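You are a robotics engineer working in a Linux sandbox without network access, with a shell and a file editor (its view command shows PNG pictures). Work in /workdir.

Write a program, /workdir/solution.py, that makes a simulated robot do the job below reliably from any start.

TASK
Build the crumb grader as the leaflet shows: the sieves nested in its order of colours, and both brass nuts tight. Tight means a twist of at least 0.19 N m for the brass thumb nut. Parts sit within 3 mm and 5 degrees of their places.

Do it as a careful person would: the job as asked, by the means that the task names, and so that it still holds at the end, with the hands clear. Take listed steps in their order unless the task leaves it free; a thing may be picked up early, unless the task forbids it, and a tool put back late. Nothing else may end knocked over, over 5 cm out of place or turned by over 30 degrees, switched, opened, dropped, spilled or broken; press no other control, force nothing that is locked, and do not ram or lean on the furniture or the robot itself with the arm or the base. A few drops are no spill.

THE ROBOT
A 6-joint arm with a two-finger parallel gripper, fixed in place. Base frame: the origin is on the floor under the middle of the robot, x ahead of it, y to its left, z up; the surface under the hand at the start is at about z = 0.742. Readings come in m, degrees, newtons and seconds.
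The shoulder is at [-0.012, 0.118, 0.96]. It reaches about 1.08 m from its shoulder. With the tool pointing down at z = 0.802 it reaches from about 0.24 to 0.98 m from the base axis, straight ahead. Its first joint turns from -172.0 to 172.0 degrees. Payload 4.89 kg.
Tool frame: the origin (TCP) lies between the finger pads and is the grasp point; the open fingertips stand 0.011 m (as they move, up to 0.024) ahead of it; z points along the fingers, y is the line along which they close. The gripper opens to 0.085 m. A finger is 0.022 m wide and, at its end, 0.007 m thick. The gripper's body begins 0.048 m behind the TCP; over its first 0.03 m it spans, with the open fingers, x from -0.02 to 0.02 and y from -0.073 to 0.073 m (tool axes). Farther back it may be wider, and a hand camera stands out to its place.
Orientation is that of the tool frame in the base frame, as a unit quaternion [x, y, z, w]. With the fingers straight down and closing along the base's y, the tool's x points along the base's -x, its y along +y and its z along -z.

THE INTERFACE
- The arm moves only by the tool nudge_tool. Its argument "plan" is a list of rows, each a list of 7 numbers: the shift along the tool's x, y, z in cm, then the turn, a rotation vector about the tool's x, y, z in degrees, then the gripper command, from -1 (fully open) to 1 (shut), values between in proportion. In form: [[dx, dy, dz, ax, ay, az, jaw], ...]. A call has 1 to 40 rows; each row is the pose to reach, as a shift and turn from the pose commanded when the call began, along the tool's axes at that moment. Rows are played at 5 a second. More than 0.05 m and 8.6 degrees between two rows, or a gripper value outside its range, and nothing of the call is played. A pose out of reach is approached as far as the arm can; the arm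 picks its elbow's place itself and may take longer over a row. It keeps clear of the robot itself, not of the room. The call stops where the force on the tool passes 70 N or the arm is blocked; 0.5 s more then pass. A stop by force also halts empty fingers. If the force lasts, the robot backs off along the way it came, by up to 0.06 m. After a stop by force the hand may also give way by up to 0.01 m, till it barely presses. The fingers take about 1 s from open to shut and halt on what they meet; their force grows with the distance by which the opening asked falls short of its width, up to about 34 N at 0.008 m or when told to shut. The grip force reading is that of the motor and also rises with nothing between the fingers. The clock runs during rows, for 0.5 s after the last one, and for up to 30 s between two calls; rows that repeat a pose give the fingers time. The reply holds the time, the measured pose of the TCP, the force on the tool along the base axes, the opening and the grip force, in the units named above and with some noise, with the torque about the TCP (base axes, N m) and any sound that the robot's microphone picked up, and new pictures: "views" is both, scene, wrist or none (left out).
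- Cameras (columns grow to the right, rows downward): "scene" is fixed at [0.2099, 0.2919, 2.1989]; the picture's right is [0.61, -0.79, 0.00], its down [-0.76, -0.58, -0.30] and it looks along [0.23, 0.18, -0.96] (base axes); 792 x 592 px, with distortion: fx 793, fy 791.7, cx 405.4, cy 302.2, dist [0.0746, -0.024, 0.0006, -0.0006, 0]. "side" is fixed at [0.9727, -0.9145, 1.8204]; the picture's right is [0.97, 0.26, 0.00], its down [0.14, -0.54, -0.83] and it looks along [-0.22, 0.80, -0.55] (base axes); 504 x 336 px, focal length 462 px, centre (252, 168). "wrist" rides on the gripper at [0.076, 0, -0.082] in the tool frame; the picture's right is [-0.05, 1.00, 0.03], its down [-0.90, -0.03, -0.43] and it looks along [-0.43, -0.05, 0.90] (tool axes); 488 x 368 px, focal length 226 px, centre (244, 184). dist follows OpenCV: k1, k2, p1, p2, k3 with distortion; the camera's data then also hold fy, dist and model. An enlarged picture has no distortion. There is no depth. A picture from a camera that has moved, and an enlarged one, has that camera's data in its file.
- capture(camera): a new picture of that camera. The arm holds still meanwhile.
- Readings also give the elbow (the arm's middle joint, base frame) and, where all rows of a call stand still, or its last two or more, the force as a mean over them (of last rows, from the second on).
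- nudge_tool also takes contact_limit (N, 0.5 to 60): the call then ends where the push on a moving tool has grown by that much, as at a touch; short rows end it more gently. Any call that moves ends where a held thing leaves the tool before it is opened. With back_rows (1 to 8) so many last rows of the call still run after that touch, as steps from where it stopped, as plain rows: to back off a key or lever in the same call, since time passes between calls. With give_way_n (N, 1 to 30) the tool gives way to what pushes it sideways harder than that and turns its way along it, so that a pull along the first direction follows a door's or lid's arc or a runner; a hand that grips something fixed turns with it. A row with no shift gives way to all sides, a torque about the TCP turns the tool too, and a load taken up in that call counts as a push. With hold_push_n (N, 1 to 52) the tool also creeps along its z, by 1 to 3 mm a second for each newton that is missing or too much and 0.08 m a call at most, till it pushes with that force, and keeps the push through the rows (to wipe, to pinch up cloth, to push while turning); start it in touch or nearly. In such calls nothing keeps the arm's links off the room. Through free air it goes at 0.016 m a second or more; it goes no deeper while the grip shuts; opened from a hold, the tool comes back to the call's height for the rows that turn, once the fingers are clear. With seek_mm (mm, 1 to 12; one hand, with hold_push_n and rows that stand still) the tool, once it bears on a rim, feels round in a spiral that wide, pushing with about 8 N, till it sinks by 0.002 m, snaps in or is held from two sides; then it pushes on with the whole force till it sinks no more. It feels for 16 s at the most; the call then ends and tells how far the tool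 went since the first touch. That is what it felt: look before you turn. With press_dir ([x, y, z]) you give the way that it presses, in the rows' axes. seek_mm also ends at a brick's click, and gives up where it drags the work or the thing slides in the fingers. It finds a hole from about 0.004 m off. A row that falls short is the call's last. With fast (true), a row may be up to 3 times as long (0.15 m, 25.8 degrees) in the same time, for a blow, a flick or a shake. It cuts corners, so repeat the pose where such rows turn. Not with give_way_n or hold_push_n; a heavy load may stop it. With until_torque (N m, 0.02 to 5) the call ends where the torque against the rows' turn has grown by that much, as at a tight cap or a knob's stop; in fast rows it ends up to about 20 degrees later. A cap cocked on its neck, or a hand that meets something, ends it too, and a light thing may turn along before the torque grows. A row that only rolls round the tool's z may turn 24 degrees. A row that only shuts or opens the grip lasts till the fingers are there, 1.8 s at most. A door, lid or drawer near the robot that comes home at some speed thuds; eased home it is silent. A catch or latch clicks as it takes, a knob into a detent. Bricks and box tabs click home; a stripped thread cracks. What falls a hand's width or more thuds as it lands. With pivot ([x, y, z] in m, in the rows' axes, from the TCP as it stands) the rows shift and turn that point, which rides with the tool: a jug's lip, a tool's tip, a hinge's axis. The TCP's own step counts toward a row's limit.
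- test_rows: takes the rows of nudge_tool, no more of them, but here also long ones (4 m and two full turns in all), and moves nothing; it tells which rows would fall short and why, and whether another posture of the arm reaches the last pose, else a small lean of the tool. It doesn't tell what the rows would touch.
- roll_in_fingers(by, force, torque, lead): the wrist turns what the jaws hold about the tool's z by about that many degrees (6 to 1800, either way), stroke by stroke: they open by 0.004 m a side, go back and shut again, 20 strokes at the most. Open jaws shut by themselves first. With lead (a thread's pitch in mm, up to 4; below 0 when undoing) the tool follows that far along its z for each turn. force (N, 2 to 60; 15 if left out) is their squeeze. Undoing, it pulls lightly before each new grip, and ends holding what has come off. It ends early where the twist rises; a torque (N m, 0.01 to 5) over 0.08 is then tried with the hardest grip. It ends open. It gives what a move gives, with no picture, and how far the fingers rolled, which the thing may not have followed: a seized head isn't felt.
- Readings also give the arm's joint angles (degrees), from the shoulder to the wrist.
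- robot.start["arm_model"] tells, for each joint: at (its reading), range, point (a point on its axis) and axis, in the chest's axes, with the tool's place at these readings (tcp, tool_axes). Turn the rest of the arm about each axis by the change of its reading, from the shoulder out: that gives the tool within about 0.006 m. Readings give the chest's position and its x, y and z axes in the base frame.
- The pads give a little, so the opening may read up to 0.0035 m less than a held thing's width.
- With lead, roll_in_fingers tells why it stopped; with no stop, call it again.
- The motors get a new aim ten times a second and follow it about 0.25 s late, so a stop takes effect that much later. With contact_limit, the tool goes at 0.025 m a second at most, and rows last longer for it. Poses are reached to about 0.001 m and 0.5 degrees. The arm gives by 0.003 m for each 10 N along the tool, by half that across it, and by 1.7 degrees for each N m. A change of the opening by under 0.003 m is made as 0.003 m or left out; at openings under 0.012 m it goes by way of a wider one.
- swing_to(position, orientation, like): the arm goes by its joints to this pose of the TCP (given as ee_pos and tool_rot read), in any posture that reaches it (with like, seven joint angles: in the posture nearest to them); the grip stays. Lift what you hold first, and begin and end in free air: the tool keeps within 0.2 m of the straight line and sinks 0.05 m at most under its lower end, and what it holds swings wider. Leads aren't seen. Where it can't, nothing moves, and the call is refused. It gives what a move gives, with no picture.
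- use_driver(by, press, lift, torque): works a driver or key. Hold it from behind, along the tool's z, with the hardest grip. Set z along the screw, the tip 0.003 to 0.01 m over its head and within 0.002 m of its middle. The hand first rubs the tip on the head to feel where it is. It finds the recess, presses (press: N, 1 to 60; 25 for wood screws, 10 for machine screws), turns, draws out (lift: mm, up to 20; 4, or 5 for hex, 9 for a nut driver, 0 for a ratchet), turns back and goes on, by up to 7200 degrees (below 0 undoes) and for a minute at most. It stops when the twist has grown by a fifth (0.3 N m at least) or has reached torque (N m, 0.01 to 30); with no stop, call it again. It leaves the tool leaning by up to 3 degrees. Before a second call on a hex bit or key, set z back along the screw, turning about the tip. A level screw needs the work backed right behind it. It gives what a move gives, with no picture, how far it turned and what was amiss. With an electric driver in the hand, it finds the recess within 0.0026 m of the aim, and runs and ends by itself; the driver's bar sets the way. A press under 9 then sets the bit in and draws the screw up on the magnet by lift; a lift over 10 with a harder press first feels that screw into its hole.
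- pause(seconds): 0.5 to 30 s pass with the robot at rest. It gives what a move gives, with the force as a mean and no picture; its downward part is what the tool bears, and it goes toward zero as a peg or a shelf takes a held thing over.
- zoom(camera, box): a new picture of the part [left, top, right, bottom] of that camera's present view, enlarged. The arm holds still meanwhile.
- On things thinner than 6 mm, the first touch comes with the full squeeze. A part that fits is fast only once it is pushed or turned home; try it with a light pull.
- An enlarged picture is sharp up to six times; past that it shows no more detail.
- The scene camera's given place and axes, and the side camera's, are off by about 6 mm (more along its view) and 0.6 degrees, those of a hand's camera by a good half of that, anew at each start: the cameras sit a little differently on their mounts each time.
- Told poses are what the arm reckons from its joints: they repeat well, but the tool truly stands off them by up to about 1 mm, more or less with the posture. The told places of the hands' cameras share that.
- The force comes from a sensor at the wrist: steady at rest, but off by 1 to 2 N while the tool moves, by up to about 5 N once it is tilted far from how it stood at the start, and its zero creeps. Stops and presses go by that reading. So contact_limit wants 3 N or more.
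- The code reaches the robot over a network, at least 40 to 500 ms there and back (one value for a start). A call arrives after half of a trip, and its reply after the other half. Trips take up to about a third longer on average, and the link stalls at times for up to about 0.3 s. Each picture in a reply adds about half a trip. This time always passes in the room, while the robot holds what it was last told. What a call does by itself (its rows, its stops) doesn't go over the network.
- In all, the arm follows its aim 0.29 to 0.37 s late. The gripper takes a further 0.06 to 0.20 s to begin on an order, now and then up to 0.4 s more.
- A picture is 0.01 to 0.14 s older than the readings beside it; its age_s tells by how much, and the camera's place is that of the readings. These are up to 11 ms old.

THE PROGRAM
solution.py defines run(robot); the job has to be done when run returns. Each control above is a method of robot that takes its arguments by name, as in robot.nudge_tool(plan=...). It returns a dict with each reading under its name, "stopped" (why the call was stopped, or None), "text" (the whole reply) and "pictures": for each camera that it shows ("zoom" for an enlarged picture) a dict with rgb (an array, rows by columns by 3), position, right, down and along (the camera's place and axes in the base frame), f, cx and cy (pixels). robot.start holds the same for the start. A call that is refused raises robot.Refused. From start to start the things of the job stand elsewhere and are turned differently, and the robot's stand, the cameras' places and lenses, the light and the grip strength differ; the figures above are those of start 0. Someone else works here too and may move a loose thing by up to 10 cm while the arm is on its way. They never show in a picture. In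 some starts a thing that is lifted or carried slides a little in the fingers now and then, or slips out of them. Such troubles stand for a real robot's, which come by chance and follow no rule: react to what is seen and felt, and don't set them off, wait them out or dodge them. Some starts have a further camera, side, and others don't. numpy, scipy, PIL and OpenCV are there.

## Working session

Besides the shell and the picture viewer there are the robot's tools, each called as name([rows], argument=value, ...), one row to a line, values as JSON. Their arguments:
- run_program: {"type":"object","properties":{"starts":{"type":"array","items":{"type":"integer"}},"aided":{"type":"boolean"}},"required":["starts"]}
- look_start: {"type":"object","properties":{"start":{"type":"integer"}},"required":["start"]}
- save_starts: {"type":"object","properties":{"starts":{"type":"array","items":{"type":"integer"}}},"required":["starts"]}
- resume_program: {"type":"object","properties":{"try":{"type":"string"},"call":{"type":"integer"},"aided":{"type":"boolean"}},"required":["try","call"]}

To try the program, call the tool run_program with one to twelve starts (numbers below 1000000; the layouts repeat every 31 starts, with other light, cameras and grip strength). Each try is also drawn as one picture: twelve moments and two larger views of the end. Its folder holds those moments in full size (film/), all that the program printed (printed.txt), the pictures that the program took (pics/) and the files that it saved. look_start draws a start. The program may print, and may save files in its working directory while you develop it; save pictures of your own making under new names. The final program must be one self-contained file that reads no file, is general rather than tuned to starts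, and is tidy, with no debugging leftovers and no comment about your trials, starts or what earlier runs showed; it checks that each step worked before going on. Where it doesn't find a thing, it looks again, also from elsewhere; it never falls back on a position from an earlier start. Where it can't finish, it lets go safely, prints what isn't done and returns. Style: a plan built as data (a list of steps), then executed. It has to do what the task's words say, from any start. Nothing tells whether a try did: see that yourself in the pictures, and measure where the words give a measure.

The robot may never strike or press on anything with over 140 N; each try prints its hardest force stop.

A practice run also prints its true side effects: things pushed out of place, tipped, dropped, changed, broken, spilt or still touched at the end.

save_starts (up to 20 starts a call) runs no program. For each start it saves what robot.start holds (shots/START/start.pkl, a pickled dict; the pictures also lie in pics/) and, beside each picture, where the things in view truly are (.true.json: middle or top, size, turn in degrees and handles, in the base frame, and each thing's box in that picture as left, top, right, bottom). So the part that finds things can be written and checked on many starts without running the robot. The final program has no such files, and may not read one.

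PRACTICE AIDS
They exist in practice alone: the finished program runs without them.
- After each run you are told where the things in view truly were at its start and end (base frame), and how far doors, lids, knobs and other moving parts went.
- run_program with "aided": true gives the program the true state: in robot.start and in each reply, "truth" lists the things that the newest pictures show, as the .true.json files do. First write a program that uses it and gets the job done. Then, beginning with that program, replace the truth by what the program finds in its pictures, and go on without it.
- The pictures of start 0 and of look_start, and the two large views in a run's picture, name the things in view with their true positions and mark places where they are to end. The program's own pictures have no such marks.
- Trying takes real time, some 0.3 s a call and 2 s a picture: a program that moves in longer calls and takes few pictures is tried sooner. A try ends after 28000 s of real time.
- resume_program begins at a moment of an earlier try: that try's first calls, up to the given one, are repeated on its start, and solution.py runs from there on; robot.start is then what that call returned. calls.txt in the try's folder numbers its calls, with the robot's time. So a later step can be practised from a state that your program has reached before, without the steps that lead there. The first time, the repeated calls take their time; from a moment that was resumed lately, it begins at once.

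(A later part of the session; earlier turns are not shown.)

```bash
cd /workdir && cat src/00_head.py src/10_kin.py src/20_view.py src/25_search.py
```

```text
"""Builds the crumb grader: pan, four sieves in the leaflet's order, lid, clamp bar and two tight nuts."""
import contextlib
import copy
import heapq
import itertools
from dataclasses import dataclass

import cv2
import numpy as np
from scipy.optimize import least_squares
from scipy.spatial.transform import Rotation

UP = np.array([0.0, 0.0, 1.0])
TABLE_HEIGHT = 0.742  # as the task gives it; measured before anything is touched
TIGHT = 0.19  # N m
LIFT = 0.045


class Trouble(Exception):
    """A step did not work out."""


# ---------------------------------------------------------------- frames (4 x 4 matrices)

def frame(place=(0, 0, 0), turn=(0, 0, 0)):
    """The frame at a place, turned by a rotation vector in degrees."""
    out = np.eye(4)
    out[:3, :3] = cv2.Rodrigues(np.radians(np.asarray(turn, float)))[0]
    out[:3, 3] = place
    return out


def scaled(size):
    return np.diag([size, size, size, 1.0])


def inverse(pose):
    out = np.eye(4)
    out[:3, :3] = pose[:3, :3].T
    out[:3, 3] = -pose[:3, :3].T @ pose[:3, 3]
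    return out


def carry(pose, points):
    """Points given in a frame (or in each of a stack of frames), in that frame's parent."""
    origin = pose[:3, 3] if pose.ndim == 2 else pose[:, None, :3, 3]
    return np.asarray(points, float) @ np.swapaxes(pose[..., :3, :3], -1, -2) + origin


def shifted(pose, by):
    out = pose.copy()
    out[:3, 3] += by
    return out


def turn_of(pose):
    return Rotation.from_matrix(pose[:3, :3]).as_rotvec(degrees=True)


def norm(vector):
    return np.linalg.norm(vector, axis=-1)


def unit(vector):
    return vector / np.maximum(norm(vector), 1e-12)[..., None]


def heading(vector):
    return np.degrees(np.arctan2(vector[1], vector[0]))


def angle_between(a, b):
    return np.degrees(np.arccos(np.clip(unit(a) @ unit(b), -1, 1)))


def pointing_down(place, yaw, lean=0.0, tip=0.0):
    """A tool pose with x toward the heading yaw, then leant about its y and tipped about its x."""
    return frame(place, (0, 0, yaw)) @ frame(turn=(180, 0, 0)) @ frame(turn=(0, lean, 0)) @ frame(turn=(tip, 0, 0))


def between(start, end, step=0.02, swing=6.0):
    """Poses on the straight way from start (left out) to end."""
    change = inverse(start) @ end
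    shift, turn = change[:3, 3], turn_of(change)
    count = int(max(1, np.ceil(norm(shift) / step), np.ceil(norm(turn) / swing)))
    return [start @ frame(shift * k / count, turn * k / count) for k in range(1, count + 1)]


# ---------------------------------------------------------------- the arm's kinematics

class Arm:
    """Closed-form kinematics, elbow up. Joints: base, shoulder, elbow, three of the wrist (degrees)."""

    def __init__(self, start):
        model = start["arm_model"]
        base, shoulder, _, elbow, wrist, cross, flange = np.array(model["point"])
        sideways = np.array(model["axis"][1])
        self.base = base + start["chest position"]
        self.shoulder_side = (shoulder - base) @ sideways
        self.elbow_side = (elbow - base) @ sideways
        self.tool_side = (cross - base) @ sideways
        self.upper = norm(elbow - base - self.elbow_side * sideways)
        self.fore = norm(wrist - elbow)
        self.ahead = abs((flange - cross) @ model["axis"][5])
        self.hand = (model["tcp"] - cross) @ model["axis"][6]
        self.limits = np.delete(np.array(model["range"]), 2, axis=0) + [4, -4]
        self.limits[2] = 14, 148
        self.limits[4] = 35, 145

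    def joints(self, pose):
        """The joint angles for a tool pose, or None where it is out of reach."""
        centre = pose[:3, 3] - self.hand * pose[:3, 2] - self.base
        radius = norm(centre[:2])
        if radius < 0.27:
            return None
        swing = np.arctan2(centre[1], centre[0]) - np.arcsin(self.tool_side / radius)
        plane = np.array([[np.cos(swing), np.sin(swing), 0], [-np.sin(swing), np.cos(swing), 0], UP])
        x, y, z = (plane @ pose[:3, :3]).T
        link = unit(np.array([-z[2], 0, z[0]]))
        out, _, high = plane @ centre - self.ahead * link
        bend = (out ** 2 + high ** 2 - self.upper ** 2 - self.fore ** 2) / (2 * self.upper * self.fore)
        if abs(bend) > 1:
            return None
        elbow = np.arccos(bend)
        shoulder = np.arctan2(out, high) - np.arctan2(self.fore * np.sin(elbow), self.upper + self.fore * bend)
        pitch = np.arctan2(-link[2], link[0])
        angles = np.degrees([swing, shoulder, elbow, shoulder + elbow - pitch,
                             np.arccos(np.clip(z[1], -1, 1)), np.arctan2(y @ link, -x @ link)])
        return angles if np.all((angles > self.limits[:, 0]) & (angles < self.limits[:, 1])) else None

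    def chain(self, angles):
        """The tool pose and the corners of the arm's links for these joint angles."""
        swing, shoulder, elbow, wrist, side, roll = np.radians(angles)
        out, across = np.array([np.cos(swing), np.sin(swing), 0]), np.array([-np.sin(swing), np.cos(swing), 0])
        pitch = shoulder + elbow - wrist
        upper = self.base + self.upper * (np.sin(shoulder) * out + np.cos(shoulder) * UP)
        fore = upper + self.fore * (np.sin(shoulder + elbow) * out + np.cos(shoulder + elbow) * UP)
        link = np.cos(pitch) * out - np.sin(pitch) * UP
        under = -np.sin(pitch) * out - np.cos(pitch) * UP
        z = np.sin(side) * under + np.cos(side) * across
        y = np.sin(side) * across - np.cos(side) * under
        centre = fore + self.tool_side * across + self.ahead * link
        pose = np.eye(4)
        pose[:3] = np.c_[np.sin(roll) * y - np.cos(roll) * link, np.cos(roll) * y + np.sin(roll) * link,
                         z, centre + self.hand * z]
        return pose, [upper + self.shoulder_side * across, upper + self.elbow_side * across,
                      fore + self.elbow_side * across, fore + self.tool_side * across, centre]


# ---------------------------------------------------------------- pictures, and fitting shapes to their edges

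def camera_pose(picture):
    pose = np.eye(4)
    left, _, right = np.linalg.svd(np.c_[picture["right"], picture["down"], picture["along"]])
    pose[:3] = np.c_[left @ right, picture["position"]]
    return pose


def sample(image, pixels):
    """Bilinear values of an image at an array of (column, row) pairs."""
    flat = np.asarray(pixels, np.float32).reshape(-1, 2)
    padded = np.pad(flat, ((0, -len(flat) % 512 or 512), (0, 0))).reshape(-1, 512, 2)
    values = cv2.remap(image, padded, None, cv2.INTER_LINEAR, borderMode=cv2.BORDER_REPLICATE)
    return values.reshape(-1, *image.shape[2:])[:len(flat)].reshape(*np.shape(pixels)[:-1], *image.shape[2:])


class View:
    """A picture with its camera. Screens are (pose, solids) pairs that hide what lies behind them."""

    def __init__(self, picture, screens=()):
        self.rgb = picture["rgb"]
        self.pose = camera_pose(picture)
        self.focal = np.array([picture["f"], picture.get("fy", picture["f"])])
        self.centre = np.array([picture["cx"], picture["cy"]]) - 0.5
        self.distortion = picture.get("dist")
        self.size = np.array(self.rgb.shape[1::-1])
        self.screens = list(screens)
        self.tone = cv2.GaussianBlur(np.log(self.rgb.astype(np.float32) + 60), (0, 0), 0.7)

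    @property
    def eye(self):
        return self.pose[:3, 3]

    def distort(self, flat):
        if self.distortion is None:
            return flat
        k1, k2, p1, p2, k3 = self.distortion
        x, y = flat[..., 0], flat[..., 1]
        r = np.minimum(x * x + y * y, 1.6)
        skew = np.stack([2 * p1 * x * y + p2 * (r + 2 * x * x), p1 * (r + 2 * y * y) + 2 * p2 * x * y], -1)
        return flat * (1 + r * (k1 + r * (k2 + r * k3)))[..., None] + skew

    def project(self, points):
        local = (points - self.eye) @ self.pose[:3, :3]
        return self.distort(local[..., :2] / np.maximum(local[..., 2:], 1e-3)) * self.focal + self.centre

    def rays(self, pixels):
        seen = flat = (np.asarray(pixels, float) - self.centre) / self.focal
        for _ in range(8):
            flat = flat + seen - self.distort(flat)
        return unit(flat @ self.pose[:3, :2].T + self.pose[:3, 2])

    def at_height(self, pixels, height):
        rays = self.rays(pixels)
        return self.eye + rays * (height - self.eye[2]) / np.minimum(rays[..., 2:], -0.05)

    def shows(self, points, border=2):
        pixels = self.project(points)
        shown = np.all((pixels > border) & (pixels < self.size - 1 - border), axis=-1)
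        for pose, solids in self.screens:
            back = inverse(pose)
            shown &= ~hidden(solids, carry(back, points), carry(back, self.eye))
        return shown

    def pixel_size(self, point):
        return (point - self.eye) @ self.pose[:3, 2] / self.focal[0]


@dataclass
class Tube:
    """An upright cylinder, hollow up to the radius inner."""
    outer: float
    low: float
    high: float
    inner: float = 0.0
    x: float = 0.0

    def crosses(self, points, way):
        rise = np.where(abs(way[..., 2]) < 1e-9, 1e-9, way[..., 2])
        ends = (self.low - points[..., 2]) / rise, (self.high - points[..., 2]) / rise
        first, last = np.maximum(np.minimum(*ends), 0), np.minimum(np.maximum(*ends), 1)
        flat, run = points[..., :2] - [self.x, 0], way[..., :2]
        nearest = np.clip(-np.sum(flat * run, -1) / np.maximum(np.sum(run * run, -1), 1e-12), first, last)
        near, entry, leave = (norm(flat + run * t[..., None]) for t in (nearest, first, last))
        return (first < last) & (near < self.outer) & (np.maximum(entry, leave) > self.inner)

    def distance(self, points):
        radius = np.hypot(points[..., 0] - self.x, points[..., 1])
        side = np.maximum(radius - self.outer, self.inner - radius) if self.inner else radius - self.outer
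        over = np.maximum(points[..., 2] - self.high, self.low - points[..., 2])
        return np.hypot(np.maximum(side, 0), np.maximum(over, 0)) + np.minimum(np.maximum(side, over), 0)


@dataclass
class Box:
    low: tuple
    high: tuple

    def crosses(self, points, way):
        way = np.where(abs(way) < 1e-9, 1e-9, way)
        ends = (self.low - points) / way, (self.high - points) / way
        return np.maximum(np.minimum(*ends).max(-1), 0) < np.minimum(np.maximum(*ends).min(-1), 1)

    def distance(self, points):
        over = np.maximum(self.low - points, points - self.high)
        return norm(np.maximum(over, 0)) + np.minimum(over.max(-1), 0)


@dataclass
class Shifted:
    solid: object
    by: np.ndarray

    def crosses(self, points, way):
        return self.solid.crosses(points - self.by, way)


def rod(start, end, radius):
    """A cylinder round the line between two points and a radius beyond each, as a (pose, solids) pair."""
    axis = unit(end - start)
    across = unit(np.cross(axis, np.eye(3)[np.argmin(abs(axis))]))
    pose = np.eye(4)
    pose[:3] = np.c_[across, np.cross(axis, across), axis, start]
    return pose, [Tube(radius, -radius, norm(end - start) + radius)]


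def hidden(solids, points, eye):
    way = eye - points
    out = np.zeros(points.shape[:-1], bool)
    for solid in solids:
        out |= solid.crosses(points, way)
    return out


# An edge sample is a row: place (3), direction (3), outward side (3), shade, weight. Shade is +1 where the
# outward side looks lighter, -1 where it looks darker and 0 where either may be.

def edge_rows(places, directions, outward, shade=0, weight=1.0):
    rows = np.empty((len(places), 11))
    rows[:, :3], rows[:, 3:6], rows[:, 6:9], rows[:, 9], rows[:, 10] = places, directions, outward, shade, weight
    return rows


def in_outline(rows, eye, face):
    """Those samples of the edge of a top (face +1) or bottom (face -1) that lie on the thing's outline."""
    way = eye - rows[:, :3]
    return rows[(np.sum(way * rows[:, 6:9], 1) > 0) != (way[:, 2] * face > 0)]


def circle(radius, height, x=0.0, hole=False, count=72, **look):
    turn = (np.arange(count) + 0.5) * 2 * np.pi / count
    spoke = np.c_[np.cos(turn), np.sin(turn), 0 * turn]
    return edge_rows(spoke * radius + [x, 0, height], np.cross(UP, spoke), -spoke if hole else spoke, **look)


def rectangle(half_length, half_width, height, spacing=0.005, **look):
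    sides = []
    for sign, (half, off, along, across) in itertools.product(
            (1, -1), ((half_length, half_width, *np.eye(3)[:2]), (half_width, half_length, *np.eye(3)[1::-1]))):
        steps = np.linspace(0.003 - half, half - 0.003, int(2 * round(half, 2) / spacing))
        sides.append(edge_rows(steps[:, None] * along + sign * off * across + height * UP, along, sign * across, **look))
    return np.vstack(sides)


def flanks(radius, low, high, eye, x=0.0, count=10, **look):
    """The two outline sides of an upright cylinder."""
    way = eye[:2] - [x, 0]
    spread = np.arccos(radius / max(norm(way), radius))
    sides = []
    for turn in np.arctan2(way[1], way[0]) + np.array([spread, -spread]):
        spoke = np.array([np.cos(turn), np.sin(turn), 0])
        places = spoke * radius + [x, 0, 0] + np.linspace(low, high, count)[:, None] * UP
        sides.append(edge_rows(places, UP, spoke, **look))
    return np.vstack(sides)[:2 * count if norm(way) > 2 * radius else 0]


def visible_edges(view, shape, pose):
    """The edge samples of a shape that the view shows. The pose may hold a scale."""
    eye = np.linalg.solve(pose, np.r_[view.eye, 1])[:3]
    rows = shape.edges(eye)
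    clear = rows[:, :3] + 0.0003 * rows[:, 6:9] + 0.0006 * unit(eye - rows[:, :3])
    return rows[~hidden(shape.solids, clear, eye) & view.shows(carry(pose, rows[:, :3]))]


def edge_pixels(view, rows, pose):
    """Where edge samples fall in the view, and their normals there, toward the outward side."""
    pixels, along, outward = (view.project(carry(pose, rows[:, :3] + 1e-4 * step))
                              for step in (0, rows[:, 3:6], rows[:, 6:9]))
    normals = unit(along - pixels)[..., ::-1] * [1, -1]
    return pixels, normals * np.where(np.sum(normals * (outward - pixels), -1, keepdims=True) < 0, -1, 1)


def edge_strength(change, shade):
    """How strong a change of colour is as an edge of the given shade."""
    return norm(change) * (change.sum(-1) * shade >= 0)


def find_edges(view, rows, pose, reach):
    """For each sample the strongest near edge along its normal: pixel, normal and weight (0 for none)."""
    pixels, normals = edge_pixels(view, rows, pose)
    offsets = np.arange(-np.ceil(reach) - 1.5, np.ceil(reach) + 1.6, 0.5)
    line = pixels[:, None] + offsets[:, None] * normals[:, None]
    beside = (normals[:, ::-1] * [1, -1])[:, None]
    tones = sum(sample(view.tone, line + step * beside) for step in (-1.5, 0, 1.5)) / 3
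    strength = edge_strength(tones[:, 2:] - tones[:, :-2], rows[:, 9:10])
    before, middle, after = strength[:, :-2], strength[:, 1:-1], strength[:, 2:]
    peaks = np.where((middle >= before) & (middle >= after), middle, 0)
    best = np.argmax(np.minimum(peaks, 0.06 + 0.2 * peaks) * np.exp(-1.5 * (offsets[2:-2] / reach) ** 2), axis=1)
    before, middle, after = (values[np.arange(len(rows)), best] for values in (before, peaks, after))
    offset = offsets[2:-2][best] + np.clip(0.25 * (after - before) / np.maximum(2 * middle - before - after, 1e-6), -0.3, 0.3)
    return pixels + offset[:, None] * normals, normals, np.clip((middle - 0.012) / 0.03, 0, 1) * rows[:, 10]


def fit_edges(views, shape, arrange, values, leeway, reaches=(6, 4, 2.5, 2)):
    """Changes the values, by about their leeway at most, till the shape's edges lie on those in the views.

    arrange(values) gives the shape's pose for each view. Returns the values and the share of edges that fit.
    """
    first = values = np.array(values, float)
    share = 0.0
    for reach in reaches:
        found = []
        for view, pose in zip(views, arrange(values)):
            rows = visible_edges(view, shape, pose)
            found.append((view, rows, *find_edges(view, rows, pose, reach)))
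        expected = sum(rows[:, 10].sum() for _, rows, *_ in found)
        if expected < 10:
            return values, 0.0
        weights = np.concatenate([entry[-1] for entry in found])

        def misses(trial):
            return np.concatenate([np.sum((view.project(carry(pose, rows[:, :3])) - pixels) * normals, 1)
                                   for (view, rows, pixels, normals, _), pose in zip(found, arrange(trial))])

        steps = 1e-3 * np.array(leeway, float)
        miss = misses(values)
        slopes = np.array([(misses(values + step) - miss) * 1e3 for step in np.diag(steps)]).T
        for softness in reach * np.array([1, 0.5, 0.25, 0.25]):
            trust = slopes.T * (weights / (1 + (miss / softness) ** 2))
            values = values - leeway * np.linalg.solve(trust @ slopes + np.eye(len(values)),
                                                       trust @ miss + (values - first) / leeway)
            miss = misses(values)
        share = np.sum(weights * (abs(miss) < 1.2)) / expected
    return values, share


def edge_scores(view, shape, pose, trials, blur):
    """For trial poses round a pose, how much of the view's edges lies under the shape's own."""
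    rows = visible_edges(view, shape, pose)
    if len(rows) < 10:
        return np.zeros(len(trials))
    blur = max(blur / view.pixel_size(carry(pose, rows[:, :3].mean(0))), 0.7)
    tone = cv2.GaussianBlur(view.tone, (0, 0), blur)
    scores = []
    for batch in np.array_split(np.array(trials), 1 + len(trials) // 500):
        pixels, normals = edge_pixels(view, rows, batch)
        across, along = (sample(tone, pixels + blur * way) - sample(tone, pixels - blur * way)
                         for way in (normals, normals[..., ::-1] * [1, -1]))
        strength = np.maximum(edge_strength(across, rows[:, 9]) - norm(along), 0)
        scores.extend(strength / (strength + 0.06) @ rows[:, 10])
    return np.array(scores) / rows[:, 10].sum()


def best_pose(view, shape, pose, trials, blur):
    scores = edge_scores(view, shape, pose, trials, blur)
    return trials[scores.argmax()] if scores.any() else pose


def spread(half, step):
    return np.arange(-round(half / step), round(half / step) + 1) * step


def scan(view, shape, centre, half, count):
    """Level poses, within half of the centre, where the view has edges like the shape's outline; best first."""
    cell, outline = shape.cell, shape.outline
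    margin = int(norm(outline[:, :2]).max() / cell) + 2
    steps = spread(half + margin * cell, cell)
    grid = np.stack([*np.meshgrid(steps, steps), np.full((len(steps),) * 2, outline[0, 2])], -1) + centre
    blur = 0.35 * cell / max(view.pixel_size(centre), 1e-4)
    top = sample(cv2.GaussianBlur(view.tone, (0, 0), blur), view.project(grid))
    shown = cv2.resize(view.shows(grid[::3, ::3]).astype(np.float32), top.shape[:2]) > 0.99
    by_x, by_y = (cv2.Sobel(top, -1, *order, scale=0.25) for order in ((1, 0), (0, 1)))
    changes = [by_x * float(np.cos(turn)) + by_y * float(np.sin(turn)) for turn in np.arange(12) * np.pi / 12]
    sizes = [np.sqrt(cv2.transform(change * change, np.ones((1, 3)))) for change in changes]
    evidence = {}
    for way, change in enumerate(changes):
        strength = np.maximum(sizes[way] - 1.5 * sizes[way - 6] - 0.015, 0)
        lighter = cv2.transform(change, np.ones((1, 3)))
        for shade in {sign * value for value in outline[:, 9] for sign in (1, -1)}:
            votes = cv2.dilate(strength / (strength + 0.08) * (lighter * shade >= 0), np.ones((3, 3)))
            evidence[way, shade] = np.where(shown, votes, np.float32(0.2))
    side = len(steps) - 2 * margin
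    best, best_yaw = np.zeros((side, side), np.float32), np.zeros((side, side))
    for yaw in shape.yaws:
        turned = frame(turn=(0, 0, yaw))
        score = np.zeros_like(best)
        for place, outward, shade in zip(carry(turned, outline[:, :3]), carry(turned, outline[:, 6:9]), outline[:, 9]):
            flip, way = divmod(round(heading(outward) / 15) % 24, 12)
            column, row = np.round(place[:2] / cell).astype(int) + margin
            score += evidence[way, -shade if flip else shade][row:row + side, column:column + side]
        best_yaw[score > best] = yaw
        best = np.maximum(best, score)
    best = cv2.GaussianBlur(best, (0, 0), 0.8) / len(outline)
    poses = []
    while len(poses) < count and best.max() > 0.22:
        row, column = np.unravel_index(np.argmax(best), best.shape)
        poses.append(frame(centre + [steps[column + margin], steps[row + margin], 0], (0, 0, best_yaw[row, column])))
        cv2.circle(best, (int(column), int(row)), max(margin // 3, 4), 0, -1)
    return poses


def fit_level(view, shape, pose, stretch=0.0):
    """Refines the place and heading of a thing that stands level; also gives the share of edges that fit.

    The stretch is the share by which it may look larger or smaller than its shape says.
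    """
    step = max(0.0007, 0.7 * view.pixel_size(pose[:3, 3]))
    shifts, turns = spread(6 * step, step), (spread(3, 1) if len(shape.yaws) > 1 else [0])
    for size_step in (0.015, 1)[stretch == 0:]:
        trials = [pose @ frame((x, y, 0), (0, 0, turn)) @ scaled(size) for x in shifts for y in shifts
                  for size in 1 + spread(stretch, size_step) for turn in (turns if size_step == 1 else [0])]
        pose = best_pose(view, shape, pose, trials, 0.6 * step)

    def arrange(values):
        return [pose @ frame((*values[:2], 0), (0, 0, values[2])) @ scaled(1 + values[3])]

    values, share = fit_edges([view], shape, arrange, np.zeros(4), [0.003, 0.003, 2, stretch + 1e-5], (3, 2, 2))
    pose = arrange(values)[0]
    return pose @ scaled(1 / norm(pose[:3, 0])), share


def fit_loose(view, shape, pose, pivot, leeway, search, scopes=(0.4, 1, 1), count=2000):
    """Fits a part that may have shifted and turned (six values, in the pivot's frame): (pose, share)."""
    local = inverse(pivot) @ pose

    def arrange(values):
        return [pivot @ frame(values[:3], values[3:]) @ local]

    best = fit_edges([view], shape, arrange, np.zeros(6), leeway)
    chance = np.random.default_rng(0)
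    for scope in scopes:
        if best[1] > 0.8:
            break
        values = np.zeros(6)
        for shrink, blur in ((1, 0.0016), (0.4, 0.001), (0.15, 0.0005)):
            trials = values + chance.uniform(-1, 1, (count, 6)) * search * scope * shrink
            poses = [arrange(trial)[0] for trial in trials]
            values = trials[edge_scores(view, shape, arrange(values)[0], poses, blur).argmax()]
        best = max(best, fit_edges([view], shape, arrange, values, leeway), key=lambda fit: fit[1])
    return arrange(best[0])[0], best[1]


def resting(shape, turned):
    """The pose of a part that is turned so and lies on the level of the origin, its middle over the origin."""
    pose = shifted(turned, -carry(turned, shape.height / 2 * UP))
    return shifted(pose, -np.min(carry(pose, shape.hull[:, :3])[:, 2] - shape.hull[:, 3]) * UP)


def fit_fallen(view, shape, level):
    """Fits a part that lies about a level pose, but tilted any way in which it can come to rest: (pose, share)."""
    step, guesses, fits = 0.001 + shape.radius / 25, [], []
    for tilt in shape.tilts:
        for bearing in range(0, 360, 15 if tilt > 40 else 30)[:None if tilt % 180 else 1]:
            pose = level @ resting(shape, frame(turn=tilt * frame(turn=(0, 0, bearing))[:3, 0]))
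            trials = [shifted(pose, (x, y, 0)) for x in spread(5 * step, step) for y in spread(5 * step, step)]
            scores = edge_scores(view, shape, pose, trials, 0.6 * step)
            guesses.append((scores.max(), trials[scores.argmax()]))
    play = np.array([step, step, 0.004, 8, 8, 6])
    for _, pose in sorted(guesses, key=lambda guess: -guess[0])[:6]:
        fits.append(fit_loose(view, shape, pose, frame(carry(pose, shape.height / 2 * UP)), play / 4, play, (1,), 400))
    return max(fits, key=lambda fit: fit[1])


def find(view, shape, centre, half, count=3, stretch=0.0):
    """The poses at which the view shows such a thing standing on the level of the centre; best first."""
    fits = [fit_level(view, shape, pose, stretch) for pose in scan(view, shape, np.asarray(centre), half, count)]
    poses = []
    for pose, share in sorted(fits, key=lambda fit: -fit[1]):
        whole = view.shows(carry(pose, shape.outline[:, :3])).mean() > 0.55
        new = all(norm(pose[:3, 3] - other[:3, 3]) > shape.radius for other in poses)
        if share > 0.66 and whole and new and shape.looks_right(view, pose):
            poses.append(pose)
    return poses


HUES = {"red": 2, "yellow": 44, "green": 132, "blue": 219}


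def colours_at(view, points):
    """The name of the colour at each point that the view shows; "grey" where it is pale."""
    every = view.rgb[::4, ::4].reshape(-1, 3) + 8.0
    tints = every / every.mean(1, keepdims=True)
    plain = tints[np.ptp(tints, axis=1) < 0.35]
    cast = np.median(plain, axis=0) if len(plain) > 50 else 1
    rgb = (sample(view.rgb, view.project(points)) + 8.0) / cast
    hue, saturation, _ = cv2.cvtColor(rgb[None].astype(np.float32), cv2.COLOR_RGB2HSV)[0].T
    off = abs((hue[:, None] - list(HUES.values()) + 180) % 360 - 180)
    names = np.where((saturation > 0.22) & (off.min(1) < 40), np.array(list(HUES))[off.argmin(1)], "grey")
    return names[view.shows(points)]


def colour_share(view, pose, rows, colour):
    names = colours_at(view, carry(pose, rows[:, :3]))
    return np.sum(names == colour) / max(len(names), 1)


def lightness(view, pose, rows):
    points = carry(pose, rows[:, :3])
    tones = sample(view.tone, view.project(points))[view.shows(points)]
    return np.median(tones.mean(1)) if len(tones) else np.nan
```

```bash
cd /workdir && cat src/30_shapes.py src/40_hand.py src/50_route.py
```

```text
# ---------------------------------------------------------------- the things
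# Each has its origin under its middle. Sizes are in mm at scale 1; the scale is measured on the stand.

class Stand:
    """The plate with its two posts, and the (place, shape) pairs of the parts that it bears."""
    cell, yaws = 0.002, range(0, 180, 4)

    def __init__(self, scale, load=()):
        self.mm = mm = scale / 1000
        self.load = load
        self.radius, self.plate, self.height = 115 * mm, 18 * mm, 166.5 * mm
        self.posts = 70 * mm, -70 * mm
        self.solids = [Box((-94.5 * mm, -64.5 * mm, 0), (94.5 * mm, 64.5 * mm, 17.5 * mm)),
                       Tube(54 * mm, 0, 23.5 * mm, 50 * mm)] + [Tube(4 * mm, 0, 165.5 * mm, x=x) for x in self.posts]
        self.solids += [Shifted(solid, place) for place, shape in load for solid in shape.solids]
        self.outline = np.vstack([circle(54.5 * mm, 20 * mm, count=20, shade=1),
                                  circle(49 * mm, 20 * mm, hole=True, count=20, shade=1),
                                  rectangle(95 * mm, 65 * mm, 20 * mm, 0.02, shade=-1)])

    def edges(self, eye):
        mm = self.mm
        rows = [in_outline(circle(radius * mm, height * mm, hole=hole, shade=1), eye, face)
                for radius, hole in ((54.35, False), (49.7, True)) for height, face in ((23.8, 1), (18, -1))]
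        rows.append(in_outline(rectangle(94.75 * mm, 64.65 * mm, 17.5 * mm, shade=-1, weight=0.5), eye, 1))
        for x in self.posts:
            rows += [flanks(3.95 * mm, 32 * mm, 150 * mm, eye, x, count=16, weight=0.6),
                     circle(3 * mm, self.height, x, count=16)]
        rows += [shape.edges(eye - place) + np.pad(place, (0, 8)) for place, shape in self.load if shape.on_posts]
        return np.vstack(rows)

    def looks_right(self, view, pose):
        plate, table = (rectangle(x * self.mm, y * self.mm, self.plate) for x, y in ((88, 60), (115, 85)))
        return lightness(view, pose, plate) > lightness(view, pose, table) + 0.1


class Leaflet:
    """A sheet that leans back over a flat foot; its origin is under the middle of its lower edge."""
    cell, yaws = 0.006, range(0, 360, 3)
    SLANT, ASPECT = 60.1, 0.72
    STEP_PANELS = ((0.67, 0.08, 0.76, 0.19), (0.91, 0.08, 0.99, 0.19), (0.19, 0.37, 0.28, 0.48), (0.43, 0.37, 0.52, 0.48))
    STACK_PANEL = (0.415, 0.785, 0.46, 0.92)

    def __init__(self, width):
        self.width = width
        self.sheet = frame((0, 0, 0.003), (self.SLANT, 0, 0))
        self.solids = []
        self.outline = edge_rows(np.linspace(-0.47, 0.47, 24)[:, None] * [width, 0, 0], [1, 0, 0], [0, -1, 0], -1)

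    def edges(self, eye):
        rows = rectangle(self.width / 2, self.width * self.ASPECT / 2, 0, 0.012, shade=-1)
        rows[:, 1] += self.width * self.ASPECT / 2
        rows[:, :9] = (rows[:, :9].reshape(-1, 3) @ self.sheet[:3, :3].T).reshape(-1, 9)
        rows[:, :3] += self.sheet[:3, 3]
        return rows

    def panel(self, left, top, right, bottom, count=60):
        """A grid of points on the sheet, row by row; the bounds are shares of its width and height."""
        across, down = (axis.ravel() for axis in np.meshgrid(np.linspace(left, right, count), np.linspace(top, bottom, count)))
        return carry(self.sheet, np.c_[across - 0.5, (1 - down) * self.ASPECT, 0 * down] * self.width)

    def bodies(self, pose):
        width = self.width
        return [(pose @ self.sheet, [Box((-width / 2, 0, -0.004), (width / 2, self.ASPECT * width, 0))]),
                (pose, [Box((-width / 2, 0, 0), (width / 2, 0.46 * width, 0.004)),
                        Box((-0.33 * width, 0.24 * width, 0), (0.33 * width, 0.44 * width, 0.44 * width))])]


class Part:
    """What the loose parts share.

    width: across the grip. gap: the opening for taking it. floor: how low the fingertips go on it.
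    entry: how far it sinks into its seat. fall: how far short of its seat it may be let go.
    hull: balls (x, y, z, radius) that wrap it. on_posts: whether the posts fix its place on the stand.
    turns: the headings that it may have in its seat. play: how far it may shift and turn in the fingers.
    roll: the angle of the last joint that suits it. hooks: places in or on it by which it can be dragged.
    tilts: how far it may lie tilted after a fall.
    """
    cell, yaws, turns, roll = 0.002, (0,), range(0, 360, 10), 0
    fall, hooks, on_posts = 0.0028, (), False
    colour, tilts = "grey", (0, 11, 22, 34)
    play = np.array([0.008, 0.001, 0.008, 2, 20, 0.01])

    def squared(self, grip):
        """Its pose in the tool frame once the pads have shut on it and turned it flat against them."""
        return grip

    def held_well(self, grip):
        return angle_between(grip[:3, 2], -UP) < 17

    def holds(self):
        """Where it can be pinched: (cost, place, heading of the tool's x, tip angles)."""
        return [(0, (0, 0, (self.floor + self.height) / 2), yaw, (0,)) for yaw in range(0, 360, 15)]


def balls(rows, radius):
    return np.c_[rows[:, :3], np.full(len(rows), radius)]


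class Ring(Part):
    """A sieve or, in grey, the bottom pan. It is wider than the jaws open, so it is taken by its wall."""
    play = np.array([0.008, 0.0015, 0.008, 10, 15, 0.01])

    def __init__(self, scale, colour):
        self.mm = mm = scale / 1000
        self.colour = colour
        self.radius, self.height, self.entry = 51.5 * mm, 30.6 * mm, 7 * mm
        self.width, self.gap, self.floor = 0.002, 0.022, 13 * mm
        self.solids = [Tube(50.5 * mm, 7.5 * mm, self.height, 49.5 * mm), Tube(47 * mm, 0, 7 * mm)]
        self.outline = circle(51 * mm, self.height, count=32)
        self.hull = np.vstack([balls(circle(46 * mm, height * mm, count=28), 6 * mm) for height in (6, 25)]
                              + [balls(circle(22 * mm, 12 * mm, count=6), 12 * mm)])

    def edges(self, eye):
        mm = self.mm
        ledge = (9 if self.colour == "grey" else 7.3) * mm
        return np.vstack([circle(51.4 * mm, self.height), circle(49.2 * mm, self.height, hole=True),
                          circle(45.8 * mm, ledge, hole=True, weight=0.5),
                          in_outline(circle(51.2 * mm, 7.4 * mm, weight=0.5), eye, -1)])

    def looks_right(self, view, pose):
        wall = np.vstack([circle(50 * self.mm, height * self.mm) for height in (22, 29)])
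        knob, round_it = (lightness(view, pose, circle(r * self.mm, z * self.mm)) for r, z in ((5, 22), (32, 10)))
        return colour_share(view, pose, wall, self.colour) > 0.6 and (self.colour != "grey" or knob > round_it - 0.28)

    def holds(self):
        return [(0, carry(frame(turn=(0, 0, turn)), (50 * self.mm, 0, 22 * self.mm)), turn + 90 * side,
                 side * np.array([0, 8, 16, 24, 30]))
                for turn in range(0, 360, 15) for side in (1, -1)]

    def squared(self, grip):
        pinch = frame((0, 0, fingertip(self.width) - 0.008))
        return pinch @ frame(turn=(-np.degrees(np.arcsin(grip[1, 2])), 0, 0)) @ inverse(pinch) @ grip


class Lid(Part):
    def __init__(self, scale):
        self.mm = mm = scale / 1000
        self.radius, self.height, self.entry, self.top = 51.5 * mm, 32.1 * mm, 7 * mm, 10.1 * mm
        self.width, self.gap, self.floor = 20.5 * mm, 0.04, 14 * mm
        self.solids = [Tube(50.5 * mm, 0, self.top), Tube(10 * mm, 0, 30.5 * mm)]
        self.outline = circle(51 * mm, self.top, count=32)
        self.hull = np.vstack([balls(circle(r * mm, 6 * mm, count=count), 6 * mm) for r, count in ((46, 28), (25, 8))])

    def edges(self, eye):
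        mm = self.mm
        return np.vstack([circle(50.6 * mm, self.top), circle(8.5 * mm, self.height, count=24, weight=0.5),
                          in_outline(circle(10.3 * mm, self.top, count=24, shade=1), eye, -1),
                          flanks(10.3 * mm, 12 * mm, 29 * mm, eye, count=8, shade=1)])

    def looks_right(self, view, pose):
        disc = circle(32 * self.mm, self.top)
        knob = lightness(view, pose, circle(5 * self.mm, 22 * self.mm))
        return knob < lightness(view, pose, disc) - 0.28 and colour_share(view, pose, self.outline, "grey") > 0.4


class Bar(Part):
    yaws, turns = range(0, 180, 3), (0, 180)
    fall, on_posts = 0.008, True
    play = np.array([0.012, 0.001, 0.005, 6, 15, 4])

    def __init__(self, scale):
        self.mm = mm = scale / 1000
        self.radius, self.height, self.entry = 87 * mm, 10 * mm, 22 * mm
        self.width, self.gap, self.floor = 38 * mm, 0.056, 0.002
        self.hooks = [(0, 0, 0.0035)] + [(along * mm, 0, self.height) for along in (50, -50, 78, -78)]
        self.solids = [Box((-85 * mm, -19 * mm, 0), (85 * mm, 19 * mm, self.height))]
        self.outline = np.vstack([rectangle(85 * mm, 19 * mm, self.height, 0.01), circle(12 * mm, self.height, count=10)])
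        self.hull = balls(rectangle(80 * mm, 14 * mm, 5 * mm, 0.008), 5.5 * mm)

    def edges(self, eye):
        mm = self.mm
        return np.vstack([rectangle(85 * mm, 19 * mm, self.height, 0.004), circle(12.05 * mm, self.height, count=32),
                          in_outline(rectangle(85 * mm, 19 * mm, 0, weight=0.4), eye, -1)]
                         + [circle(4.7 * mm, self.height, x * mm, count=16) for x in (70, -70)])

    def looks_right(self, view, pose):
        face, round_it = (rectangle(x * self.mm, y * self.mm, self.height) for x, y in ((58, 14), (98, 34)))
        dark = lightness(view, pose, face) < lightness(view, pose, round_it) + 0.15
        return dark and colour_share(view, pose, face, "grey") > 0.8

    def holds(self):
        return [(abs(along) / 6, (along * self.mm, 0, 6 * self.mm), yaw, (0, 4, -4))
                for along in (0, 25, -25, 50, -50, 72, -72) for yaw in (0, 180)]

    def held_well(self, grip):
        return angle_between(grip[:3, 2], -UP) < 10 and abs(grip[0, 3]) < 0.035


class Nut(Part):
    cell, roll, on_posts = 0.0015, -90, True
    colour, tilts = "yellow", (0, 50, 90, 180)

    def __init__(self, scale):
        self.mm = mm = scale / 1000
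        self.radius, self.height, self.entry, self.lead = 14 * mm, 19 * mm, 2 * mm, 1.25 * mm
        self.width, self.gap, self.floor = 27.6 * mm, 0.042, 6 * mm
        self.solids = [Tube(12.8 * mm, 7 * mm, self.height), Tube(8 * mm, 0, 7 * mm)]
        self.outline = circle(13.3 * mm, self.height, count=20)
        self.hull = np.vstack([balls(circle(8 * mm, 13 * mm, count=8), 6.5 * mm), [0, 0, 8 * mm, 8 * mm]])

    def edges(self, eye):
        mm = self.mm
        return np.vstack([circle(12.8 * mm, self.height), in_outline(circle(13.6 * mm, 7 * mm), eye, -1),
                          flanks(13.85 * mm, 9 * mm, 17 * mm, eye, count=6),
                          in_outline(circle(8 * mm, 0, count=36), eye, -1)])

    def looks_right(self, view, pose):
        head = frame(carry(pose, 14 * self.mm * UP))
        inside, outside = (colour_share(view, head, circle(radius * self.mm, 0), self.colour) for radius in (6, 24))
        return inside > 0.7 and outside < 0.35

    def held_well(self, grip):
        return angle_between(grip[:3, 2], -UP) < 3 and norm(grip[:2, 3]) < 0.0015


def leaflet_fits(view, stand_place):
    """What may be a leaflet that faces the stand: (share of its outline that fits, shape, pose)."""
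    fits = []
    guess, view = Leaflet(0.42), copy.copy(view)
    print_size = 1 + 2 * int(0.005 / view.pixel_size(stand_place) + 0.5)
    view.tone = cv2.morphologyEx(view.tone, cv2.MORPH_CLOSE, np.ones((print_size, print_size)))
    for pose in scan(view, guess, stand_place, 0.55, 24):
        if carry(inverse(pose), stand_place)[1] < 0:
            trials = [pose @ frame((x, 0, 0), (0, 0, turn)) @ scaled(size)
                      for x in spread(0.09, 0.006) for turn in spread(3, 1.5) for size in 1 + spread(0.1, 0.02)]
            fits.append(fit_leaflet(view, guess, best_pose(view, guess, pose, trials, 0.004)))
    return fits


def fit_leaflet(view, shape, pose):
    def arrange(values):
        return [pose @ frame((*values[:2], 0), (values[4], 0, values[2])) @ scaled(1 + values[3])]

    values, share = fit_edges([view], shape, arrange, np.zeros(5), [0.01, 0.01, 2, 0.03, 0.3], (8, 5, 3, 2))
    pose = arrange(values)[0]
    sheet = carry(pose, shape.panel(0, 0, 1, 1, 20))
    before = edge_rows(shape.outline[:, :3] - [0, 0.02, 0], 0, 0)
    light = lightness(view, np.eye(4), sheet) > lightness(view, pose, before) + 0.1
    size = norm(pose[:3, 0])
    return share * light * view.shows(sheet).mean(), Leaflet(shape.width * size), pose @ scaled(1 / size)


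def read_order(view, shape, pose):
    """The sieves' colours from the bottom up, where the finished stack and the steps in view agree; else None."""
    points = carry(pose, shape.panel(*shape.STACK_PANEL))
    names, heights = colours_at(view, points), points[view.shows(points), 2]
    steps = []
    for panel in shape.STEP_PANELS:
        points = carry(pose, shape.panel(*panel))
        seen = colours_at(view, points)
        colour = max(HUES, key=lambda name: np.sum(seen == name))
        steps.append(colour if len(seen) > 0.9 * len(points) and np.sum(seen == colour) > 0.015 * len(points) else None)
    if set(steps) == set(HUES):
        return steps
    if min(np.sum(names == colour) for colour in HUES) < 40:
        return None
    order = sorted(HUES, key=lambda colour: np.median(heights[names == colour]))
    return order if all(step in (None, colour) for step, colour in zip(steps, order)) else None


# ---------------------------------------------------------------- the robot

WIDE_OPEN = 0.085


def fingertip(opening):
    """How far the fingertips stand ahead of the TCP."""
    return np.sqrt(0.057 ** 2 - (opening / 2 - 0.005) ** 2) - 0.0325


def finger_balls(opening):
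    tip, side = fingertip(opening), opening / 2
    one = [(x, side + 0.0035, tip - 0.004, 0.0045) for x in (-0.007, 0, 0.007)]
    one += [(x, side + 0.0065, tip - back, 0.007) for x in (-0.005, 0.005) for back in (0.013, 0.023, 0.033)]
    return np.vstack([one, np.array(one) * [1, -1, 1, 1]])


def gripper_balls(opening):
    tip, side = fingertip(opening), opening / 2
    knuckle = np.linspace((0, side + 0.022, tip - 0.05, 0.014), (0, 0.052 + side / 4, -0.06 - side / 2, 0.014), 3)
    one = np.vstack([knuckle, (0, side + 0.008, tip - 0.047, 0.015), (0, 0.018, -0.074, 0.026)])
    middle = [(0, 0, z, 0.043) for z in (-0.12, -0.15, -0.18, -0.21)] + [(0, 0, -0.27, 0.05)]
    extras = [(0.084, 0, -0.096, 0.024), (0.055, 0, -0.11, 0.012), (-0.044, 0, -0.095, 0.022), (-0.044, 0, -0.113, 0.022)]
    return np.vstack([one, one * [1, -1, 1, 1], middle, extras])


def zoom_box(view, points):
    """The part of a view, of the view's own proportions, that holds the points."""
    pixels = np.clip(view.project(points), 0, view.size)
    half = view.size / 2 * np.clip(np.max(np.ptp(pixels, axis=0) / view.size), 1 / 6, 1)
    middle = np.clip((pixels.min(0) + pixels.max(0)) / 2, half, view.size - half)
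    return [int(round(value)) for value in (*(middle - half), *(middle + half))]


class Hand:
    """Moves the tool and takes pictures. Its poses are corrected by the calibration."""

    def __init__(self, robot):
        self.robot, self.reading = robot, robot.start
        self.arm = Arm(robot.start)
        self.asked = WIDE_OPEN
        self.joint_error, self.wrist_error, self.scene_error = np.zeros(6), np.eye(4), np.eye(4)
        self.mount = inverse(self.told) @ camera_pose(robot.start["pictures"]["wrist"])

    @property
    def told(self):
        return frame(self.reading["ee_pos"], Rotation.from_quat(self.reading["tool_rot"]).as_rotvec(degrees=True))

    @property
    def angles(self):
        return np.delete(self.reading["joint angles"], 2)

    @property
    def pose(self):
        return self.correction(self.angles, self.joint_error) @ self.told

    @property
    def opening(self):
        return self.reading["opening"]

    @property
    def jaw(self):
        return float(1 - 2 * self.asked / WIDE_OPEN)

    def correction(self, angles, joint_error):
        return self.arm.chain(angles + joint_error)[0] @ inverse(self.arm.chain(angles)[0])

    def play(self, poses, rest=2, **options):
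        """Goes through the poses; returns why it stopped early, or None."""
        aims, angles = [], self.angles
        for pose in poses + poses[-1:] * rest:
            solved = self.arm.joints(pose)
            angles = angles if solved is None else solved
            aims.append(inverse(self.correction(angles, self.joint_error)) @ pose)
        origin = self.told
        for batch in np.array_split(np.array(aims), -(-len(aims) // 40)):
            changes = inverse(origin) @ batch
            rows = [[float(value) for value in (*100 * change[:3, 3], *turn_of(change), self.jaw)] for change in changes]
            self.reading = self.robot.nudge_tool(plan=rows, **options)
            if self.reading["stopped"]:
                break
            origin = batch[-1]
        return self.reading["stopped"]

    def move(self, pose, step=0.015):
        """A straight move through free air."""
        stopped = self.play(between(self.pose, pose, step))
        if stopped:
            raise Trouble(stopped)

    def feel(self, pose, force, step=0.004):
        """A straight move that ends at a touch; returns how far it fell short."""
        self.play(between(self.pose, pose, step), rest=1, contact_limit=force)
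        return norm(self.pose[:3, 3] - pose[:3, 3])

    def settle(self, pose):
        """Goes to a pose as exactly as the arm can."""
        self.move(pose)
        for _ in range(6):
            miss = inverse(self.pose) @ pose
            shift, turn = miss[:3, 3], turn_of(miss)
            if norm(shift[:2]) < 0.0006 and abs(shift[2]) < 0.001 and abs(turn).max() < 0.4:
                break
            self.move(self.pose @ frame(0.6 * shift, 0.6 * turn))

    def roll(self, degrees, lead=0.0, step=20, **options):
        """Rolls about the tool's z, advancing by the lead for each turn; returns why it stopped early, or None."""
        if abs(degrees) < 1:
            return None
        turns = np.linspace(0, degrees, 2 + int(abs(degrees) / step))[1:].tolist()
        rows = [[0, 0, lead * turn / 3.6, 0, 0, turn, self.jaw] for turn in turns]
        self.reading = self.robot.nudge_tool(plan=rows, **options)
        return self.reading["stopped"]

    def bear_down(self, depth):
        """Aims so far beyond the place of what the fingers hold, so that the arm pushes on it like a spring."""
        rows = [[0, 0, 25 * depth * quarter, 0, 0, 0, self.jaw] for quarter in (1, 2, 3, 4)]
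        self.reading = self.robot.nudge_tool(plan=rows)

    def open_to(self, opening):
        self.asked = min(opening, WIDE_OPEN)
        self.reading = self.robot.nudge_tool(plan=[[0, 0, 0, 0, 0, 0, self.jaw]] * 3)

    def fingers_screen(self):
        tip, side = fingertip(self.opening) + 0.001, self.opening / 2 - 0.0003
        solids = [Box((-0.021, -0.075, -0.1), (0.021, 0.075, -0.047))]
        for half, reach, ahead in ((0.012, 0.01, tip), (0.009, 0.016, tip - 0.006), (0.02, 0.045, tip - 0.036)):
            solids += [Box((-half, side, -0.06), (half, side + reach, ahead)),
                       Box((-half, -side - reach, -0.06), (half, -side, ahead))]
        return self.pose, solids

    def arm_screens(self):
        pose, corners = self.arm.chain(self.angles)
        corners = [self.arm.base, *corners, carry(pose, (0, 0, -0.1))]
        links = [rod(*link) for link in zip(corners, corners[1:], (0.09, 0.08, 0.058, 0.064, 0.064, 0.058))]
        return links + [rod(*carry(pose, [(0, -0.04, -0.04), (0, 0.04, -0.04)]), 0.065),
                        rod(*carry(pose, [(-0.03, 0, -0.1), (0.08, 0, -0.1)]), 0.035)]

    def picture(self, camera, pose, points):
        if points is None:
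            return self.robot.capture(camera=camera)["pictures"][camera]
        whole = View(self.robot.start["pictures"][camera])
        whole.pose = pose
        return self.robot.zoom(camera=camera, box=zoom_box(whole, points))["pictures"]["zoom"]

    def wrist_view(self, points=None):
        """A view from the hand, enlarged round the points if any are given."""
        view = View(self.picture("wrist", self.pose @ self.mount @ self.wrist_error, points), [self.fingers_screen()])
        view.pose = self.correction(self.angles, self.joint_error) @ view.pose @ self.wrist_error
        return view

    def scene_view(self, points=None):
        pose = camera_pose(self.robot.start["pictures"]["scene"]) @ self.scene_error
        view = View(self.picture("scene", pose, points), self.arm_screens())
        view.pose = pose
        return view

    def looking_at(self, point, distance, roll, lean=0.0, aside=14.0):
        """The pose that has a point so far ahead of the hand's camera, clear of the fingers in its picture."""
        pose = pointing_down((0, 0, 0), heading(point - self.arm.base) + 169 - roll, lean)
        sight = self.mount[:3, 3] + distance * np.array([-np.sin(np.radians(aside)), 0, np.cos(np.radians(aside))])
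        return shifted(pose, point - carry(pose, sight))


# ---------------------------------------------------------------- keeping clear of things

class Space:
    """The free room for the arm, with the jaws at one opening and a load (balls in the tool frame) in them.

    Bodies are (pose, solids, doubt): the doubt is how far a body may stand off its pose.
    """
    MARGIN = 0.012
    # For each link: how far its housing stands out behind its joint, and the radii of the balls along it.
    LINKS = [(0, np.linspace(0.06, 0.07, 8)), (0.032, [0.066] * 5), (0, [0.07] + [0.042] * 16 + [0.055]),
             (0.03, [0.05] * 6), (0.03, [0.05] * 5)]

    def __init__(self, arm, table, bodies, opening, load=None):
        self.arm, self.table, self.loaded = arm, table, load is not None
        self.bodies = bodies
        self.balls = np.vstack([gripper_balls(opening), finger_balls(opening)] + [load] * self.loaded)
        self.radii = np.concatenate([radii for _, radii in self.LINKS] + [self.balls[:, 3]])
        self.off_table = len(self.radii) - len(self.balls) + len(gripper_balls(opening))

    def clearance(self, postures):
        """For each set of joint angles, the least gap to a body or (fingers and load apart) to the table."""
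        poses, corners = (np.array(values) for values in zip(*map(self.arm.chain, postures)))
        shoulder = self.arm.base + self.arm.shoulder_side * unit(corners[:, 0] - corners[:, 1])
        corners = [shoulder, *corners.swapaxes(0, 1)]
        links = [np.linspace(start + cap * unit(start - end), end, len(radii), axis=1)
                 for start, end, (cap, radii) in zip(corners, corners[1:], self.LINKS)]
        centres = np.concatenate(links + [carry(poses, self.balls[:, :3])], axis=1)
        gaps = np.full(centres.shape[:2], 1.0)
        gaps[:, :self.off_table] = centres[:, :self.off_table, 2] - self.table
        for pose, solids, doubt in self.bodies:
            local = carry(inverse(pose), centres)
            for solid in solids:
                gaps = np.minimum(gaps, solid.distance(local) - doubt)
        return (gaps - self.radii).min(1)

    def room_at(self, *poses):
        """The least clearance at these poses; -1 if one is out of reach."""
        postures = [self.arm.joints(pose) for pose in poses]
        return -1.0 if any(angles is None for angles in postures) else self.clearance(postures).min()

    def leg(self, start, end, step):
        """Postures from start to end on which the TCP swings round the base and its height changes evenly."""
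        ends = np.array([self.arm.chain(angles)[0][:3, 3] for angles in (start, end)]) - self.arm.base
        radii, bearings = norm(ends[:, :2]), np.arctan2(ends[:, 1], ends[:, 0])
        change = end - start
        length = np.hypot(norm(ends[1] - ends[0]), 0.5 * radii.max() * np.ptp(bearings))
        turn = norm([change[0] - change[5], change[1] + change[2] - change[3], change[4], 0.7 * change[0]])
        postures = []
        for share in np.linspace(0, 1, 2 + int(max(length / step, turn / 7))):
            angles = start + share * change
            radius, bearing, height = (first + share * (last - first) for first, last in (radii, bearings, ends[:, 2]))
            pose = self.arm.chain(angles)[0]
            pose[:3, 3] = self.arm.base + [radius * np.cos(bearing), radius * np.sin(bearing), height]
            solved = self.arm.joints(pose)
            postures.append(angles if solved is None else solved)
        return postures

    def stations(self, start, end):
        """Postures at which a route may turn: over its ends, round them and drawn in toward the base."""
        poses = []
        heights = start[2, 3], end[2, 3]
        for pose in (start, end):
            inward = (self.arm.base - pose[:3, 3]) * [1, 1, 0]
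            upright = pointing_down(pose[:3, 3], heading(pose[:3, 0]))
            for height in (*heights, pose[2, 3] + 0.05, *(self.table + np.array([0.14, 0.23, 0.36]))):
                rise = max(height - pose[2, 3], 0) * UP
                poses += [shifted(pose, rise + way * unit(inward)) for way in (0, 0.07, 0.18)]
                poses += [shifted(upright, rise + inward - radius * unit(inward)) for radius in (0.4, 0.6)]
            for turn, height in itertools.product(range(0, 360, 30), heights):
                poses.append(shifted(pose, carry(frame(turn=(0, 0, turn)), (0.15, 0, height - pose[2, 3]))))
        postures = [angles for angles in map(self.arm.joints, poses) if angles is not None]
        return list(np.unique(np.round(postures, 2), axis=0))

    def route(self, start, goal):
        """Poses for the shortest clear way from a posture to a pose. A load is kept low."""
        end = self.arm.joints(goal)
        if end is None:
            raise Trouble("that place is out of reach")
        stations = self.stations(self.arm.chain(start)[0], goal)
        nodes = [start, end] + [angles for angles, gap in zip(stations, self.clearance(stations)) if gap > 0.003]
        needed = np.minimum(self.clearance(nodes) - 0.002, self.MARGIN)
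        places = np.array([self.arm.chain(angles)[0][:3, 3] for angles in nodes])
        queue, reached = [(0.0, 0.0, [0])], set()
        while queue:
            _, cost, way = heapq.heappop(queue)
            here = way[-1]
            if here in reached or (here and self.clearance(self.leg(nodes[way[-2]], nodes[here], 0.012)).min()
                                   < needed[way[-2:]].min()):
                continue
            if here == 1:
                return self.poses_along([nodes[index] for index in way])
            reached.add(here)
            for there in set(range(len(nodes))) - reached:
                height = (places[here, 2] + places[there, 2]) / 2 - self.table
                total = cost + 0.02 + (norm(places[there] - places[here]) * (1 + 8 * height * self.loaded)
                                       + 20 * (self.MARGIN - needed[there]) * (there != 1))
                heapq.heappush(queue, (total + norm(places[1] - places[there]), total, way + [there]))
        raise Trouble("there is no clear way")

    def poses_along(self, stations):
        step = 0.025 if self.loaded else 0.04
        poses = [self.arm.chain(stations[0])[0]]
        for start, end in zip(stations, stations[1:]):
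            for angles in self.leg(start, end, step)[1:] + [end]:
                poses += between(poses[-1], self.arm.chain(angles)[0], 0.046, 8.0)
        return poses[1:]
```

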